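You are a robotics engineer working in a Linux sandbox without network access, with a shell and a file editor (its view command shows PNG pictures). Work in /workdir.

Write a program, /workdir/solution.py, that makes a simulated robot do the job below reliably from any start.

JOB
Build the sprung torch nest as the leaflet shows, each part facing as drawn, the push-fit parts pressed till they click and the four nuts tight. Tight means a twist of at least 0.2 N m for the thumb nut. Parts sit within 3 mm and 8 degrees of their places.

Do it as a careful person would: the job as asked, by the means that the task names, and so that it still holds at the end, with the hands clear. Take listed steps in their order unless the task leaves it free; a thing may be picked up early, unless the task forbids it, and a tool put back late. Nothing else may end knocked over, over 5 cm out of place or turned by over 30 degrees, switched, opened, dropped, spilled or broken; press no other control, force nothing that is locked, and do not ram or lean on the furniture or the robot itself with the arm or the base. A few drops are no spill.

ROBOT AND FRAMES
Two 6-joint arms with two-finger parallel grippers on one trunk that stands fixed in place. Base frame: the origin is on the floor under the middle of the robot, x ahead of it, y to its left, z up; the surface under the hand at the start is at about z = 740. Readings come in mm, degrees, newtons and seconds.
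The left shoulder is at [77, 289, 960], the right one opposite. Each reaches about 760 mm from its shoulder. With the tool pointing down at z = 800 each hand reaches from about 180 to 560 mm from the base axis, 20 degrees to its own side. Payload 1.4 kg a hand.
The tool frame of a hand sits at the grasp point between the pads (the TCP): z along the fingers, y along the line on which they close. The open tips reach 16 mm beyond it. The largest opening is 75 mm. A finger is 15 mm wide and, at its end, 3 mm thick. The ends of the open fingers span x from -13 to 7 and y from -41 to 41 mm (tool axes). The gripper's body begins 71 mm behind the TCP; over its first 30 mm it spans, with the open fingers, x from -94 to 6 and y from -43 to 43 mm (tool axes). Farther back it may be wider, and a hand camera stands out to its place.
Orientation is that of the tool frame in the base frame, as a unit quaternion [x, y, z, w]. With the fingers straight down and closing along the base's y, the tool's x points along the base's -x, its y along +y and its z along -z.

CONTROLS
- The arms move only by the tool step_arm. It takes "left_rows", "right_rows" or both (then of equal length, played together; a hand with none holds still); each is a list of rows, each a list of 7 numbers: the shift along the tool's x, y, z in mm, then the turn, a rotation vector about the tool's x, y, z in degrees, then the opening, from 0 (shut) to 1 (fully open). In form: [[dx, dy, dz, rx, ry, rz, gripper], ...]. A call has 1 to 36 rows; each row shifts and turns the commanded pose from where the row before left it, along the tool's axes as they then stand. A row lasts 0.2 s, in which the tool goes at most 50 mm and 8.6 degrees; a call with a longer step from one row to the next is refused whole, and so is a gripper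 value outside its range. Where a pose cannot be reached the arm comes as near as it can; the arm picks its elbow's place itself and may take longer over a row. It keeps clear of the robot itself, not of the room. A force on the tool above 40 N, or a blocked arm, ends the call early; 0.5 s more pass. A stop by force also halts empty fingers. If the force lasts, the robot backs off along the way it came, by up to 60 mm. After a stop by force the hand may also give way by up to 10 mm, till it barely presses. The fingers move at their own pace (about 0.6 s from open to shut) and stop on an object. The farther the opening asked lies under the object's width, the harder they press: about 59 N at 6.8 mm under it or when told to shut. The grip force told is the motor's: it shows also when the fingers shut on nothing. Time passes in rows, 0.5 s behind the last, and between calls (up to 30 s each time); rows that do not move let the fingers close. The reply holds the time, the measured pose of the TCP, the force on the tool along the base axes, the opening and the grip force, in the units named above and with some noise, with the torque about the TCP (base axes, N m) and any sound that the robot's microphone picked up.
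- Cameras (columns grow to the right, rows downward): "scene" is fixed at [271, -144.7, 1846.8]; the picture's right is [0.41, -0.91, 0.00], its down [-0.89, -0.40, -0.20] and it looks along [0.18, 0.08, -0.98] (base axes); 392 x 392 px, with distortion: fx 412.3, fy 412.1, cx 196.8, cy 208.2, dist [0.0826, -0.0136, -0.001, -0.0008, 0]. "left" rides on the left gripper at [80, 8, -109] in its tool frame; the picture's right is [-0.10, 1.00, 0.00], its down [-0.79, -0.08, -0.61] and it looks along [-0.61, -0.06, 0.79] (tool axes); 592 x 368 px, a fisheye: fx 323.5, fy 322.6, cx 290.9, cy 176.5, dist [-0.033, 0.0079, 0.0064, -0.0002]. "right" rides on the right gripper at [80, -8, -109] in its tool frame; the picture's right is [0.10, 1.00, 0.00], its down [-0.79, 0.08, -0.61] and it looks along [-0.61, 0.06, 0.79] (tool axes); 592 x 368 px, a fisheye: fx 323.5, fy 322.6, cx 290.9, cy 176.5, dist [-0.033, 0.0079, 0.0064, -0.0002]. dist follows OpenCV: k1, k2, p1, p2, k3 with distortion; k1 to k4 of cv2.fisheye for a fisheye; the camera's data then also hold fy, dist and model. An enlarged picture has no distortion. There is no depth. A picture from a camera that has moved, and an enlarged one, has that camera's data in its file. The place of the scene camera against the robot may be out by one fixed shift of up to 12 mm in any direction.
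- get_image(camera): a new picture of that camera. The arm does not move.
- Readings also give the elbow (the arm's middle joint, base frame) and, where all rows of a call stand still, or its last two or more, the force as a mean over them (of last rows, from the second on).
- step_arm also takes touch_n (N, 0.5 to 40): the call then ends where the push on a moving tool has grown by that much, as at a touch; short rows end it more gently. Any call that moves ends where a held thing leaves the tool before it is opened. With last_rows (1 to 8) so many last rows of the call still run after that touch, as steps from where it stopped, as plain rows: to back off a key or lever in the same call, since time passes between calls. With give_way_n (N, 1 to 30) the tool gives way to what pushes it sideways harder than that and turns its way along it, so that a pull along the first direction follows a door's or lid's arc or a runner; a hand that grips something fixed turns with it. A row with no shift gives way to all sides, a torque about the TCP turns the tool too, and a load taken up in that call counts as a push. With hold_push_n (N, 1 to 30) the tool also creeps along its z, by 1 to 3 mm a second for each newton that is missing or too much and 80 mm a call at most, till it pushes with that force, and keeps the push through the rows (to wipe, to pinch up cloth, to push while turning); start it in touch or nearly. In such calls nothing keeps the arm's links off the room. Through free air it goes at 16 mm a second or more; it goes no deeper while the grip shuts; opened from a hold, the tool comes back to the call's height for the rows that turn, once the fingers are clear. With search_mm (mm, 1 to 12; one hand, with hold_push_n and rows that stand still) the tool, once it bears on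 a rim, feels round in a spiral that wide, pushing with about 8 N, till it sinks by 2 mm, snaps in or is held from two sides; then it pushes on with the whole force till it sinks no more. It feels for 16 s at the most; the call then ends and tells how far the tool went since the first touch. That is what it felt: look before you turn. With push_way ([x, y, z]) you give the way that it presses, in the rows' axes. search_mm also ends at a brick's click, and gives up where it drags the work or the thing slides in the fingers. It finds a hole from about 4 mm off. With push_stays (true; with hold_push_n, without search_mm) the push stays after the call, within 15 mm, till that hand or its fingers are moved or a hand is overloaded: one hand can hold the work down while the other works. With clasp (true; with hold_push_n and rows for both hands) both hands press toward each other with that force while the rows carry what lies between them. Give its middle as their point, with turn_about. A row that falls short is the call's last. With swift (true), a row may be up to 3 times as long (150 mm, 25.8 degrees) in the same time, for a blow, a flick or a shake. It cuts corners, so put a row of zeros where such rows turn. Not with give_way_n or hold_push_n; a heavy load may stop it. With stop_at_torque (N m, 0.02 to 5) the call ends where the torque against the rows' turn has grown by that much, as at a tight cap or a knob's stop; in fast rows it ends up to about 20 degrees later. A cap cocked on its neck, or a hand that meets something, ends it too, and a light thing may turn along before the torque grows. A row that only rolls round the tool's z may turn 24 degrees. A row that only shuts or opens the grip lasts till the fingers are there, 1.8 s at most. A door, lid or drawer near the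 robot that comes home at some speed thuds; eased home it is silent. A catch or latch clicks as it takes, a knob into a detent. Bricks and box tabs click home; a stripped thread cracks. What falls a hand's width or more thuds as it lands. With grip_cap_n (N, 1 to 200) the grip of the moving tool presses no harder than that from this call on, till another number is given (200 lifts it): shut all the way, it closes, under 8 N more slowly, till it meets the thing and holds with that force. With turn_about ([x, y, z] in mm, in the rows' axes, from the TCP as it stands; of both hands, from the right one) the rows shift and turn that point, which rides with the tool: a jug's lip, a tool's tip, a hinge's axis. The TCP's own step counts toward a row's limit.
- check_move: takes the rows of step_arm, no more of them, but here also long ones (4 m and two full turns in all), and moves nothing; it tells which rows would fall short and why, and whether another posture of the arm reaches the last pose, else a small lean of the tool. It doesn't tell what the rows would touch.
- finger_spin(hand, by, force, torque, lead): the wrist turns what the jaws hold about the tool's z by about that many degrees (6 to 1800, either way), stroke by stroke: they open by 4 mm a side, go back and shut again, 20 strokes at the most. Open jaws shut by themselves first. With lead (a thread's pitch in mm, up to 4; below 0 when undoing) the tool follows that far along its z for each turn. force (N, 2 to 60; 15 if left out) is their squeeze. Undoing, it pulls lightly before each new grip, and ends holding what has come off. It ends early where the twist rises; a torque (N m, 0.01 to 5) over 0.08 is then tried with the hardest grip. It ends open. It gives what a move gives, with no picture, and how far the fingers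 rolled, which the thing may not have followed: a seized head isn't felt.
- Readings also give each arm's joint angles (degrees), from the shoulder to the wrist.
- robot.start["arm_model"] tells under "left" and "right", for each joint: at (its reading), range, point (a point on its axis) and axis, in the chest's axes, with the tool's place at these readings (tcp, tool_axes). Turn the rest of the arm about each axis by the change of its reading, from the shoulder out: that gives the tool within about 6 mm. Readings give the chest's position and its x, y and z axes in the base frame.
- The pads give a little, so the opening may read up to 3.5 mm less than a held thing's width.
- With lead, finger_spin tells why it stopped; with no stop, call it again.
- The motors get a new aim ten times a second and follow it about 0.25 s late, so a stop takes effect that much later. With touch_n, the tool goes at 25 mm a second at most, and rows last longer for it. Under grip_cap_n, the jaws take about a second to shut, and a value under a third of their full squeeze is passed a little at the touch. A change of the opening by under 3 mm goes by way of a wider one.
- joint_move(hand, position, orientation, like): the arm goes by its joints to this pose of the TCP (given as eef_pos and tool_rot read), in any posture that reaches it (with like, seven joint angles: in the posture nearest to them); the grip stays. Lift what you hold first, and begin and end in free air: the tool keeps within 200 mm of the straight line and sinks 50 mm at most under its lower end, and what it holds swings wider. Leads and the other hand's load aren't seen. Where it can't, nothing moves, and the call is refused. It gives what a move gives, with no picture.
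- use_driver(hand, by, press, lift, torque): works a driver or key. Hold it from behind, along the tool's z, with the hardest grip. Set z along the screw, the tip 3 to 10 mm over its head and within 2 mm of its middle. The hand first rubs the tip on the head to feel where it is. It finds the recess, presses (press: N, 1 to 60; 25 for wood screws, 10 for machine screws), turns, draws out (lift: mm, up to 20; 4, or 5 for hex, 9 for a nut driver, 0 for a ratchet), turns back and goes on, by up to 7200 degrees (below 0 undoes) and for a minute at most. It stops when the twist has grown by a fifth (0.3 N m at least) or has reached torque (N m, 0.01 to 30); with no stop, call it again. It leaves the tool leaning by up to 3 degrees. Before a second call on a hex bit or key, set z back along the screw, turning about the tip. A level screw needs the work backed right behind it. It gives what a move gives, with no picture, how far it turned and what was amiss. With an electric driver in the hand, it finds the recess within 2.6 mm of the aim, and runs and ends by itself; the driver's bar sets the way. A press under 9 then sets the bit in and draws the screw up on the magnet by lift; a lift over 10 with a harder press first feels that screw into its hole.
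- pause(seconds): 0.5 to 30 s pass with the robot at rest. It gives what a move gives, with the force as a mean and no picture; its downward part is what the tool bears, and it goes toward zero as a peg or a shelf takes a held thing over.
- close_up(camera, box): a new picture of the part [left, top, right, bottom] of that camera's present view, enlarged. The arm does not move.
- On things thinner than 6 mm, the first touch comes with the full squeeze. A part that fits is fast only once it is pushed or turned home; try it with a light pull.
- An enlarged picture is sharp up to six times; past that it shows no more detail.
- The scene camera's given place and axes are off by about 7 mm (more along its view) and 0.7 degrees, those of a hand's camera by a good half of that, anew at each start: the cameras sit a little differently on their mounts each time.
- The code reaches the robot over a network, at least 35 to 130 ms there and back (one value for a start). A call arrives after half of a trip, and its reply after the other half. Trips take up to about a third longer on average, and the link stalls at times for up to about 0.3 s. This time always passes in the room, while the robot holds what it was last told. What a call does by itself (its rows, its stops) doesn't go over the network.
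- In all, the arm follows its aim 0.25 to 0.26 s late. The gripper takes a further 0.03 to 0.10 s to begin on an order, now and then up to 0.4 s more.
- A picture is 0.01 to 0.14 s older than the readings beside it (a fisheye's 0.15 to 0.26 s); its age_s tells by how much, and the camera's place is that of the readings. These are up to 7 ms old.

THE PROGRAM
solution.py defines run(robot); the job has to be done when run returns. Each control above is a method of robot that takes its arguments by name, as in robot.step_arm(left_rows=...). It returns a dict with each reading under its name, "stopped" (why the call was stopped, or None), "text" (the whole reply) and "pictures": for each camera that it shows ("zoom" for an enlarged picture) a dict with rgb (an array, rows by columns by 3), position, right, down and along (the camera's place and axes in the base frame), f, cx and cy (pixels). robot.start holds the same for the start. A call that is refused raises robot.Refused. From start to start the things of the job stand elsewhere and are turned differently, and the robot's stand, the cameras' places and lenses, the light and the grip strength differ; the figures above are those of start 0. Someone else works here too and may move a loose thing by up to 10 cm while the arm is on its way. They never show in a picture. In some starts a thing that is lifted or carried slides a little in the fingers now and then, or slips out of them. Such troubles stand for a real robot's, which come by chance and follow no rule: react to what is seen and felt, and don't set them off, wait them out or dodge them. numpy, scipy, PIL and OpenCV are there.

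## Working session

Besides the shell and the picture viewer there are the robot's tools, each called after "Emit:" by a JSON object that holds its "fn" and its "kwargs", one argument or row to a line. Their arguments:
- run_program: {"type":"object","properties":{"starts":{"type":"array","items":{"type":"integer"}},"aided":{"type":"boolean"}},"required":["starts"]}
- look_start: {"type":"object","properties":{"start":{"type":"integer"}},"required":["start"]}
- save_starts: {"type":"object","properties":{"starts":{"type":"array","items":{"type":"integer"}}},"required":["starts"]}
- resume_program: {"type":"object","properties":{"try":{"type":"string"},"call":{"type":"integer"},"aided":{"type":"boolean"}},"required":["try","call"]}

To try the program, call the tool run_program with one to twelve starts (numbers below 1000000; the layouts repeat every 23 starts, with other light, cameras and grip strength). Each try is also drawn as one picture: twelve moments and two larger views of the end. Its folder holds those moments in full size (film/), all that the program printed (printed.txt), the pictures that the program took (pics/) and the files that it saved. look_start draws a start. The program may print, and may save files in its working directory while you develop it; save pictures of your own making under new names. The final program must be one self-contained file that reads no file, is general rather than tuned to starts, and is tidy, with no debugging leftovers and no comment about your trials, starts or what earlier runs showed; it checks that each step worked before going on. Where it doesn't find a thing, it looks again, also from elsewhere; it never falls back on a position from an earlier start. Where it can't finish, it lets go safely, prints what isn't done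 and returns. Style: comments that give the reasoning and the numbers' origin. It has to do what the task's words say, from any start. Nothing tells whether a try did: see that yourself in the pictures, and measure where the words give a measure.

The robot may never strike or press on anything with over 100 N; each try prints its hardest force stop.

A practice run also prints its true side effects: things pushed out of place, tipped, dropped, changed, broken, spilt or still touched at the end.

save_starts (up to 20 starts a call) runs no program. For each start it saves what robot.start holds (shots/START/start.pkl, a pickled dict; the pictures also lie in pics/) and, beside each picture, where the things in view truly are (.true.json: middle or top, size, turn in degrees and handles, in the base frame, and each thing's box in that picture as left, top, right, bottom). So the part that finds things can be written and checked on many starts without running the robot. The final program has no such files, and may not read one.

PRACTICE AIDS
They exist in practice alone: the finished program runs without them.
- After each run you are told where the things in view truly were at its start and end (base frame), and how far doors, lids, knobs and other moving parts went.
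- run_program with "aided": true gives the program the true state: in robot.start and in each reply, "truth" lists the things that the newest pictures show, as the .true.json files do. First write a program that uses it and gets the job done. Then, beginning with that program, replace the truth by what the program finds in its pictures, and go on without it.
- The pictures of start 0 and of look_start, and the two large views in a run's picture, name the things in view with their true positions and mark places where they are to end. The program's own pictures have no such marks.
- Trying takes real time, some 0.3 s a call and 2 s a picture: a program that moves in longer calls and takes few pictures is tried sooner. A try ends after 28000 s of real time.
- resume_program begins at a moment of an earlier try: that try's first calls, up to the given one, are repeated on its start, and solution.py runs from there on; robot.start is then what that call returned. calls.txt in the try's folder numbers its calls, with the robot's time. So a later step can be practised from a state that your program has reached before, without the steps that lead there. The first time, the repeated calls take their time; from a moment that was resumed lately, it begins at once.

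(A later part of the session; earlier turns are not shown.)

```bash
cd /workdir; ls; wc -l src/*; cp -r src src_bak9; cat solution.py | head -30
```

```text
dev
final.py
pics
runs
shots
solution.py
src
src_bak1
src_bak2
src_bak3
src_bak4
src_bak5
src_bak6
src_bak7
src_bak8
start0
v
    80 src/10_geom.py
   155 src/20_shape.py
   140 src/25_parts.py
   176 src/30_view.py
   165 src/40_kin.py
   206 src/50_arm.py
   424 src/60_world.py
   503 src/70_see.py
   509 src/80_work.py
    14 src/90_run.py
  2372 total
import sys; sys.path.insert(0,'/workdir/dev')
from harness import *
def run(robot):
    job=begin(robot,('052_start60',22)); b=job.bench; core.STATE['strict']=True; b.haul=[]
    core.STATE['spy']=lambda t:'tube' in t['name'] or 'switch' in t['name'] or 'bush' in t['name'] and t['centre'][0]>550
    t=b.loose(SWITCH)[0]
    try:
        while b.too_far(t): job.carry(t,None)
        t=max(b.loose(BUSH),key=lambda t:t.T[0,3]); x=t.T[0,3]
        while t.T[0,3]>x-15: job.rake(t)
    except Exception: traceback.print_exc(file=sys.stdout)
    log(spy(job,1))
```

```bash
cd /workdir; sed -n 1,420p src/80_work.py
```

```text
# ---------------------------------------------------------------- picking and fitting

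class Fitting:
    """Brings the part in the hand onto its seat. The fits have about half a millimetre of play, less than
    any one move of these arms is good for, so the hand looks, feels for the mouth and looks again."""

    def __init__(self, job, leg):
        self.job, self.arm, self.end, self.kind = job, leg.arm, leg.end, job.held.kind

    def tool_at(self, height):
        return self.job.belief.base() @ shifted(self.end, UP * height) @ inv(self.job.grip)

    def point(self):
        return (self.arm.tool() @ self.job.grip)[:3, 3]

    def offset(self):
        return inv(self.end) @ inv(self.job.belief.base()) @ self.arm.tool() @ self.job.grip

    def miss(self):
        """How far the part is aside from the mouth, clear above it, and askew."""
        off = self.offset()
        return norm(off[:2, 3]), off[2, 3] - self.kind.depth, math.degrees(norm(unturn(off)))

    def look(self, touching=True):
        job, depth = self.job, self.kind.depth
        _, job.grip = job.eyes.sight(self.arm, apply(self.end, [(0, 0, depth), (0, 0, max(0, depth - 20))]), job.held, job.grip, touching)
        log('  seen', mmdeg(self.offset()), 'clear', round(self.miss()[1], 1), ['snap'] * self.arm.clicked)  #D
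        return self.miss()

    def rests(self, clear):
        """The part lies on the mouth, which tells its distance from the camera better than its size does."""
        arm, job = self.arm, self.job
        ray = unit(self.point() - arm.camera()[:3, 3])
        step = (np.clip(clear, -1.0, 0.0) - clear) * ray[2] / (ray[2] ** 2 + 0.1)
        job.grip = inv(arm.tool()) @ shifted(arm.tool() @ job.grip, step * ray)
        log('  rests', round(step, 1))  #D

    def enter(self):
        arm, depth = self.arm, self.kind.depth
        hover = depth + 10 + self.kind.height / 8       # a tall part can slide far in the fingers
        if self.kind is PLATE and abs(self.job.grip[1, 1]) > 0.7:
            # Held lengthwise, the plate hides the base till the posts come through, so the first look is from beside it.
            T = self.tool_at(hover)
            self.job.go(arm, shifted(T, 60 * T[:3, 1] * np.sign(T[:3, 1] @ (arm.links.foot - T[:3, 3]))))
            self.look(False)
        self.job.go(arm, self.tool_at(hover))
        arm.clicked, last, pecks = False, "hover", 0
        for _ in range(18):
            if arm.clicked:
                return
            aside, clear, askew = self.look(last != "hover")
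            if last != "hover" and aside < min(6, depth / 2) and clear < -min(5.5, 0.7 * depth):
                return
            if last == "peck" and (aside < 1.2 and clear < 2 or aside < 4 and clear < -1.2):    # caught in the chamfer, perhaps
                log('  harder')  #D
                arm.follow(arm.line(shifted(arm.tool(), -UP * min(7, depth + clear)), 1.5), force=-7 * UP)
                last = "push"
                continue
            if last != "hover" and aside < 8 and -2 < clear < 7 and self.kind is not PLATE:
                self.rests(clear)
                aside, clear, askew = self.miss()
            if aside > 7 or askew > 2.2 or not -3 < clear < 16:
                if clear < 4:
                    arm.glide(arm.line(shifted(arm.tool(), UP * (7 - clear)), 3))
                arm.glide(arm.line(self.tool_at(depth + 8), 2))
                last = "hover"
            else:
                log('  peck')  #D
                arm.peck(self.point(), (self.tool_at(depth) @ self.job.grip)[:3, 3], (3, 2, 4)[pecks % 3], 4)
                last, pecks = "peck", pecks + 1
        raise Trouble(f"the {self.kind.name} does not go on")

    def lower(self):
        arm = self.arm
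        if not arm.clicked:
            arm.follow(arm.line(self.tool_at(-1), 4 if self.kind.depth > 20 else 2), force=-3 * UP)
            log('  down', mmdeg(self.offset()), arm.reply[arm.side + '_wrist_force'], ['snap'] * arm.clicked)  #D
            if self.offset()[2, 3] > max(16, self.kind.depth - 14):        # a bush may rest on the plate, 8 mm up
                raise Trouble(f"the {self.kind.name} does not slide down its post")

    def lower_plate(self):
        """The bushes' chamfers take up only 1.5 mm, so the holes are centred on the posts before the plate rests."""
        arm, corners = self.arm, np.c_[POSTS, np.zeros(4)]
        arm.glide(arm.line(self.tool_at(8), 3))
        for _ in range(5):
            self.look()
            worst = np.linalg.norm((apply(self.offset(), corners) - corners)[:, :2], axis=1).max()
            log('  worst %.1f' % worst)  #D
            if worst < 1.1:
                break
            arm.trim(self.tool_at(7), self.point())
        down = np.linalg.solve(arm.rates(self.point())[:, arm.FINE], -UP)
        arm.creep(np.outer(np.linspace(0, self.offset()[2, 3] + 2, 12), down), np.r_[np.zeros(8), np.linspace(0, arm.weight, 4)])

    def press(self, forces):
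        arm = self.arm
        for force in forces:
            with suppress(Stopped):     # the jolt as a part goes home can trip the force limit
                if arm.clicked or not arm.press(self.point(), force):
                    return
            log('  pressed', force, mmdeg(self.offset()), arm.reply[arm.side + '_wrist_force'], ['snap'] * arm.clicked)  #D

    def wriggle(self):
        """Pressed alone, a bush locks on the rim of a hole that is off centre. Turned to and fro, it pushes the plate into line."""
        arm = self.arm
        for force in (7, 10, 13):
            if self.offset()[2, 3] < 2.5:
                return
            arm.ease()
            P, T = pose(self.point()), arm.tool()
            swings = [shifted(P @ pose(yaw=7 * math.sin(k * math.pi / 4)) @ inv(P) @ T, -UP * k / 6) for k in range(1, 25)]
            with suppress(Stopped):     # the jolt as it slides home
                arm.press(self.point(), force)
                arm.follow(Links.confine(arm.joints(np.array(swings))), force=-force * UP)
            arm.ease()
            arm.follow([arm.q] * 3, force=-3 * UP)
            log('  wriggled', force, mmdeg(self.offset()), arm.reply[arm.side + '_wrist_force'])  #D

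    def click(self):
        """Presses till the part clicks. If it doesn't, the fingertips may bear on the socket, so they take hold higher."""
        arm, job = self.arm, self.job
        for again in range(3):
            if again:
                log('  regrip')  #D
                arm.ease()
                if self.look()[1] > -2:
                    raise Trouble(f"the {self.kind.name} has not gone in")
                part = arm.tool() @ job.grip
                arm.set_opening(arm.width + 1.5 + 2 * Bench.PLAY_RELEASE)
                arm.glide(arm.line(shifted(arm.tool(), UP * 3), 1))
                arm.set_opening(0)
                job.grip = inv(arm.tool()) @ part
            self.press((7, 11, 15, 19, 23))
            if arm.clicked:
                return


class Job:
    # The nut's twist as read in N m. The joints' friction shows as up to 0.23 of it, so 0.5 leaves more than the 0.2 asked.
    # A weak grip slips before that, but not below FIRM.
    TIGHT, FIRM = 0.5, 0.38

    def __init__(self, robot):
        self.robot, self.belief = robot, Belief()
        self.arms = [Arm(robot, side, self.belief) for side in ("left", "right")]
        self.bench = Bench(self.arms, self.belief)
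        self.eyes = Eyes(robot, self.arms, self.bench, self.go)
        self.busy = self.arms[0]            # the arm that moved last
        self.held = self.grip = None        # the thing in that hand, and its pose in the tool's frame
        self.last_seen = None               # the place of a part that has gone missing
        self.heading_for = None             # the goal of the last long move

    def go(self, arm, goal, opening=None):
        """Takes one hand to goal over the things on the bench, once the other is out of the way."""
        for other in self.arms:
            if other is not arm and norm(other.tool()[:3, 3] - parking(other.side)[:3, 3]) > 40:
                self.busy = other
                other.glide(self.bench.route(other, parking(other.side), other.width)[0])
        self.busy, self.heading_for = arm, goal
        path, wait = self.bench.route(arm, goal, arm.width if opening is None else opening, self.held, self.grip)
        arm.glide(path, opening, wait)

    def missing(self, thing):
        """Strikes a part off the list, so that it is looked for anew."""
        self.bench.things.remove(thing)
        self.last_seen = self.bench.where(thing)[:3, 3] * [1, 1, 0] + TABLE * UP
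        return Missing(f"the {thing.kind.name} is not where it should be")

    def approach(self, thing, seat, give=None):
        """Looks at a thing from above the grasp that the plan gives, till plan and picture agree. None if it lies too far."""
        kind, bench, arm = thing.kind, self.bench, None
        if (kind is TUBE or not thing.looked_at and bench.hardship(thing) > 10) and not self.eyes.inspect(thing):
            raise self.missing(thing)
        for _ in range(6):
            if bench.too_far(thing):
                return None
            leg = bench.plan(thing, seat, arm, give)
            arm, before, known, effort = leg.arm, thing.T, thing.looked_at, bench.effort(leg, thing)
            log('leg', kind.name, arm.side, 'last' if leg.last else leg.end[:2, 3], describe(arm, thing.T @ leg.grasp), describe(arm, (self.belief.base() if leg.last else np.eye(4)) @ leg.end @ leg.grasp))  #D
            hover = leg.above(thing, bench.HOVER + (0 if known else 8), 8)
            if arm.miss(hover) > 16:
                self.go(arm, hover, min(arm.FULL, leg.opening + 14))
            # From so near, the tube may have only white walls behind it; it has just been measured anyway.
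            if not self.eyes.locate(arm, thing) and kind is not TUBE:
                raise self.missing(thing)
            moved = inv(before) @ thing.T
            if norm(moved[:3, 3]) < 10 and abs(yaw_of(moved)) < 15 and (known or not kind.faced) and bench.effort(leg, thing) <= effort + 2:
                return leg
        raise Trouble(f"the pictures do not agree on where the {kind.name} is")

    def rake(self, thing):
        """Sets the tube over a far part and draws it nearer. The flat hand can't see the tube's foot,
        so it measures the part before, from nearly the same posture. A nut leaves 4 mm of play."""
        bench, height = self.bench, thing.kind.height
        way, give = bench.plan_rake(thing)
        a, tube = give.min((1, 2)).argmin(), bench.easiest(TUBE, TUBE.seats[0])
        arm, give[1 - a] = self.arms[a], np.inf
        log('rake', thing.kind.name, arm.side, way, give.min())  #D
        self.go(arm, bench.close_view(arm, thing), arm.FULL)
        arm.rest()
        if not self.eyes.locate(arm, thing):
            raise self.missing(thing)
        way, give = bench.plan_rake(thing, FETCH & np.isfinite(give.min((1, 2), keepdims=True)))
        leg = self.approach(tube, inv(self.belief.base()) @ pose(thing.T[:3, 3]), give)
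        self.pick(tube, leg)
        if not leg.last:
            tube.staged += 1
            self.put_down(leg.end)
            return
        over, tube.staged = self.belief.base() @ leg.end, 0

        def tool_at(step):
            return shifted(over, step) @ inv(self.grip)

        def foot():
            return (arm.tool() @ self.grip)[:3, 3]

        self.go(arm, tool_at(UP * (height + 20)))
        arm.rest()
        grip = self.eyes.in_hand(arm, tube, self.grip)
        self.grip = self.grip if grip is None else grip
        arm.glide(arm.line(tool_at(UP * (height + 8)), 2))
        for _ in range(4):
            log('  over', foot() - over[:3, 3], np.degrees(arm.q).round(), spy(self, 1))  #D
            if norm((foot() - over[:3, 3])[:2]) < 0.9:
                break
            arm.trim(tool_at(UP * (height + 8)), foot())
        arm.follow(arm.line(tool_at(UP * 2), 1.5))
        for sway in (2, 3.5, 5):
            log('  set', foot() - over[:3, 3], spy(self, 1))  #D
            if foot()[2] - over[2, 3] < 9:
                break
            arm.peck(foot(), np.r_[over[:2, 3], foot()[2]], sway, 1)
            arm.follow(arm.line(tool_at(UP * 2), 1.5))
        else:
            raise Trouble(f"the tube does not go over the {thing.kind.name}")
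        arm.follow(arm.line(tool_at(UP * 3 + way), 2.5))
        log('  drawn', foot() - over[:3, 3], spy(self, 1))  #D
        way -= unit(way) * np.clip(17.6 - thing.kind.radius, 2, 5)      # back by the play, so that the tube rises clear of the part
        arm.glide(arm.line(tool_at(UP * 3 + way), 1))
        arm.glide(arm.line(tool_at(UP * (height + 20) + way), 2.5))
        thing.T = shifted(thing.T, way)
        self.put_down(bench.refuge(arm, tube, self.grip, thing))
        if not self.eyes.inspect(thing):
            raise self.missing(thing)

    def haul(self, way):
        """Takes the bare base by its pocket and slides it this way. The pull leans upward, along
        the hand, as the wrist is too soft for a level one; it lifts less than the payload, and grows till the base follows."""
        bench, seat, self.bench.haul = self.bench, POCKET.seats[0], []
        W = self.belief.base() @ seat
        cost = np.maximum(*(bench.options(POCKET, shifted(W, s * way), 25, np.isfinite(POCKET.widths) & ~FETCH, bench.PLAY_OPEN) for s in (0, 1)))
        cost += 4 * ((W @ POCKET.grasps)[..., :3, 1] @ unit(way)) ** 2
        a, t, h = np.unravel_index(cost.argmin(), cost.shape)
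        if not np.isfinite(cost.min()):
            return
        arm, hold, force = self.arms[a], seat @ POCKET.grasps[t, h], 7
        log('haul', way, arm.side, describe(arm, self.belief.base() @ hold), cost.min())  #D
        self.go(arm, shifted(self.belief.base() @ hold, UP * 25), POCKET.widths[h] + 2 * bench.PLAY_OPEN)
        for height in (9, -4):
            self.eyes.sight(arm, seat[None, :3, 3])
            arm.follow(arm.line(shifted(self.belief.base() @ hold, UP * height), 2), force=-2 * UP * (height < 0))
        arm.grasp(POCKET.name, POCKET.widths[h])
        start, left = arm.tool(), norm(way)
        while left > 3 and force < 18:
            arm.follow(arm.line(shifted(start, way - unit(way) * max(0, left - 7)), 2), force=force * unit(way) + min(force, 12) * UP)
            before, left = left, norm(way) - (arm.tool() - start)[:3, 3] @ unit(way)
            force += 0.8 * (before - left < 3)
            log('  hauled', round(left, 1), force, mmdeg(inv(start) @ arm.tool()), arm.reply[arm.side + '_wrist_force'], spy(self, 1))  #D
        arm.ease()
        self.belief.put_base(arm.tool() @ inv(start) @ self.belief.base(), (4, 4, 0.05))
        arm.set_opening(POCKET.widths[h] + 2 * bench.PLAY_OPEN)
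        arm.glide(arm.line(shifted(arm.tool(), UP * 25), 6))
        self.eyes.sight(arm, seat[None, :3, 3])

    def close_in(self, thing, leg):
        """Brings the open fingers round a part and looks whether they are right. Tips that bite only
        a part's upper edge squeeze it out like a pip. Low ones at worst meet the socket, so they do at a pinch."""
        arm, (below, above) = leg.arm, leg.leeway
        arm.glide(arm.line(leg.above(thing, 12, 7), 8), leg.opening)
        arm.glide(arm.line(leg.above(thing, 0, 0), 3))
        for trims in range(7):
            arm.rest()
            grip = self.eyes.in_hand(arm, thing, inv(arm.tool()) @ thing.T)
            if grip is not None:
                thing.T = pose((arm.tool() @ grip)[:3, 3], thing.T[:3, :3])
            elif thing.kind is not TUBE:
                raise self.missing(thing)
            goal, pinch = leg.above(thing, 0, 0), apply(arm.tool(), PINCH)
            aside, ahead, high = np.array([goal[:3, 1], np.cross(goal[:3, 1], UP), UP]) @ (pinch - apply(goal, PINCH))
            log('  at grasp', mmdeg(inv(goal) @ arm.tool()), np.array([aside, ahead, high]))  #D
            if abs(aside) < 3 and -2.2 < ahead < 4 and high < above and (high > -below or trims > 4):
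                return
            # At full stretch a trim shares out what it can't mend, so tips that stay high are aimed lower each time.
            arm.trim(shifted(goal, UP * (np.clip(above - 2.5, -0.3 * below, 0) - max(0, trims - 1) * (high >= above))), pinch)
        raise Trouble(f"the fingers do not come to the {thing.kind.name}")

    def pick(self, thing, leg):
        arm, kind = leg.arm, thing.kind
        self.close_in(thing, leg)
        if kind is PLATE:               # its socket's wall is only 6 mm high, so the tips go right down beside it
            arm.follow(arm.line(leg.above(thing, -3, 0), 1), force=-2 * UP)
        # Lengthwise, a pad may pass the sensor's connector and meet its case.
        arm.grasp(kind.name, leg.width, 40.6 if kind is SENSOR and leg.width > 40 else leg.width)
        self.held, self.grip = thing, inv(arm.tool()) @ thing.T @ pose(yaw=leg.skew)
        self.grip[1, 3] = inv(leg.grasp)[1, 3] * (arm.width > leg.width - 5)        # the pads have centred it
        if kind is PLATE:
            arm.weight, arm.burden = PLATE_WEIGHT, self.grip[:3, 3]
            arm.ease()

    def release(self, T, fitted=False):
        arm, thing, self.held = self.busy, self.held, None
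        thing.fitted, thing.T, arm.weight = fitted, T, 0.0
        arm.ease()
        arm.set_opening(arm.FULL if thing.kind is TUBE else arm.width + 1.5 + 2 * self.bench.PLAY_RELEASE)

    def put_down(self, end):
        arm, thing = self.busy, self.held
        self.go(arm, shifted(end @ inv(self.grip), UP * 14))
        grip = self.eyes.in_hand(arm, thing, self.grip)
        self.grip = self.grip if grip is None else grip
        arm.follow(arm.line(shifted(end @ inv(self.grip), -UP * 4), 3), force=-(3 + arm.weight) * UP)
        T = arm.tool() @ self.grip
        log('  put down', mmdeg(inv(end) @ T))  #D
        self.release(pose((*T[:2, 3], TABLE), yaw=yaw_of(T)))

    def fit(self, leg, seat):
        arm, thing, kind, fitting = leg.arm, self.held, self.held.kind, Fitting(self, leg)
        fitting.enter()
        if kind is PLATE:
            fitting.lower_plate()
        else:
            fitting.lower()
        if kind.clicks:
            fitting.click()
        elif kind is BUSH:
            fitting.wriggle()
            fitting.press((7, 12))
        log('  SEATED', kind.name, mmdeg(fitting.offset()), ['snap'] * arm.clicked)  #D
        self.release(seat.copy(), fitted=True)
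        arm.glide(arm.line(shifted(arm.tool(), UP * 14), 7), arm.opening + 8 * (kind is not PLATE))
        thing.clicked = arm.clicked
        if kind is not NUT:
            self.check(thing, arm)

    def behold(self, thing, arm=None):
        """How far a fitted part is from its place, as this hand sees it from where it is, or else as seen from above."""
        off = self.eyes.examine(arm, thing) if arm else None
        for arm, T in self.bench.viewpoints(self.bench.where(thing)[:3, 3])[:3] if off is None else []:
            self.go(arm, T, arm.FULL)
            if (off := self.eyes.examine(arm, thing)) is not None:
                break
        if off is None:
            raise self.missing(thing)
        return off

    def check(self, thing, arm=None):
        """Makes sure that a part which has been let go is home. If not, it counts as loose again."""
        kind = thing.kind
        if not thing.clicked:
            off = self.behold(thing, arm)
            # A push fit that looks home without a click is taken out and pressed in once more.
            if off[2, 3] > 3 or kind.clicks and not thing.retaken:
                thing.T, thing.fitted, thing.retaken = self.bench.where(thing) @ pose(off[:3, 3]), False, True
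                raise Trouble(f"the {kind.name} stands {off[2, 3]:.1f} mm above its seat" + kind.clicks * " and has not clicked")
        if kind is TUBE:                # its boss doesn't set its facing, as the sockets do for the boxes
            seen = Thing(kind, self.bench.where(thing))
            turned = yaw_of(inv(self.belief.base()) @ seen.T) if self.eyes.inspect(seen) else 0
            log('  turned', turned)  #D
            if abs(turned) > 6:
                thing.T, thing.fitted, thing.looked_at = seen.T, False, True
                raise Trouble(f"the tube's slot is {turned:.0f} degrees off the front")
        self.bench.settle(thing)

    def screw(self, nut):
        """Runs a nut down and tightens it. Few posts are in reach of an upright hand, so the wrist's own
        spin won't do: the leaning hand swings round the post instead."""
        _, arm, tilt, headings = self.bench.plan_strokes(nut)
        if arm is None:
            raise Trouble("no hand has room to turn the thumb nut")
        opening, span, firm = NUT.widths[0] + 2 * self.bench.PLAY_TURN, headings[0] - headings[-1], 0

        def tools():
            return np.array([self.bench.where(nut) @ grasp(3.5, h, tilt) for h in headings])

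        def twist():
            lever = (arm.tool() - self.bench.where(nut))[:3, 3] / 1000
            return arm.reply[arm.side + "_moment"][2] + np.cross(lever, arm.reply[arm.side + "_wrist_force"])[2]

        def measure():
            off = self.eyes.examine(arm, nut)
            if off is not None:                 # a picture errs by up to 1.7 mm, so the count of turns keeps a say
                nut.T[2, 3] += 0.6 * off[2, 3]

        log('strokes', arm.side, tilt, headings[0], headings[-1])  #D
        self.go(arm, shifted(tools()[0], UP * 16), opening)
        for stroke in range(int(4500 / span)):          # six turns bring it down
            if stroke % 4 == 0:
                measure()
                arm.glide(arm.line(tools()[0], 3))
            for _ in range(3):
                if arm.miss(tools()[0]) > 5:
                    log('  trim', mmdeg(inv(tools()[0]) @ arm.tool()))  #D
                    arm.trim(tools()[0], apply(arm.tool(), PINCH))
            try:
                arm.grasp(NUT.name, NUT.widths[0])
            except Missing as missed:
                arm.set_opening(opening)
                self.behold(nut, arm)
                raise Trouble(missed) from None
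            # Within a turn of the bush, the twist is read every 15 degrees.
            path, most, near = arm.joints(tools()), 0.0, nut.T[2, 3] < NUT_HOME + 1.5
            for part in np.array_split(path[1:], len(path) // 2 if near else 1):
                arm.follow(part, force=-2 * UP)
                most = max(most, twist())
                log('  twist %.2f' % twist(), stroke, round(nut.T[2, 3], 1), arm.width, arm.reply[arm.side + '_wrist_force'], arm.reply[arm.side + '_moment'])  #D
                if most > self.TIGHT:
                    break
            arm.ease()
            arm.set_opening(opening)
```

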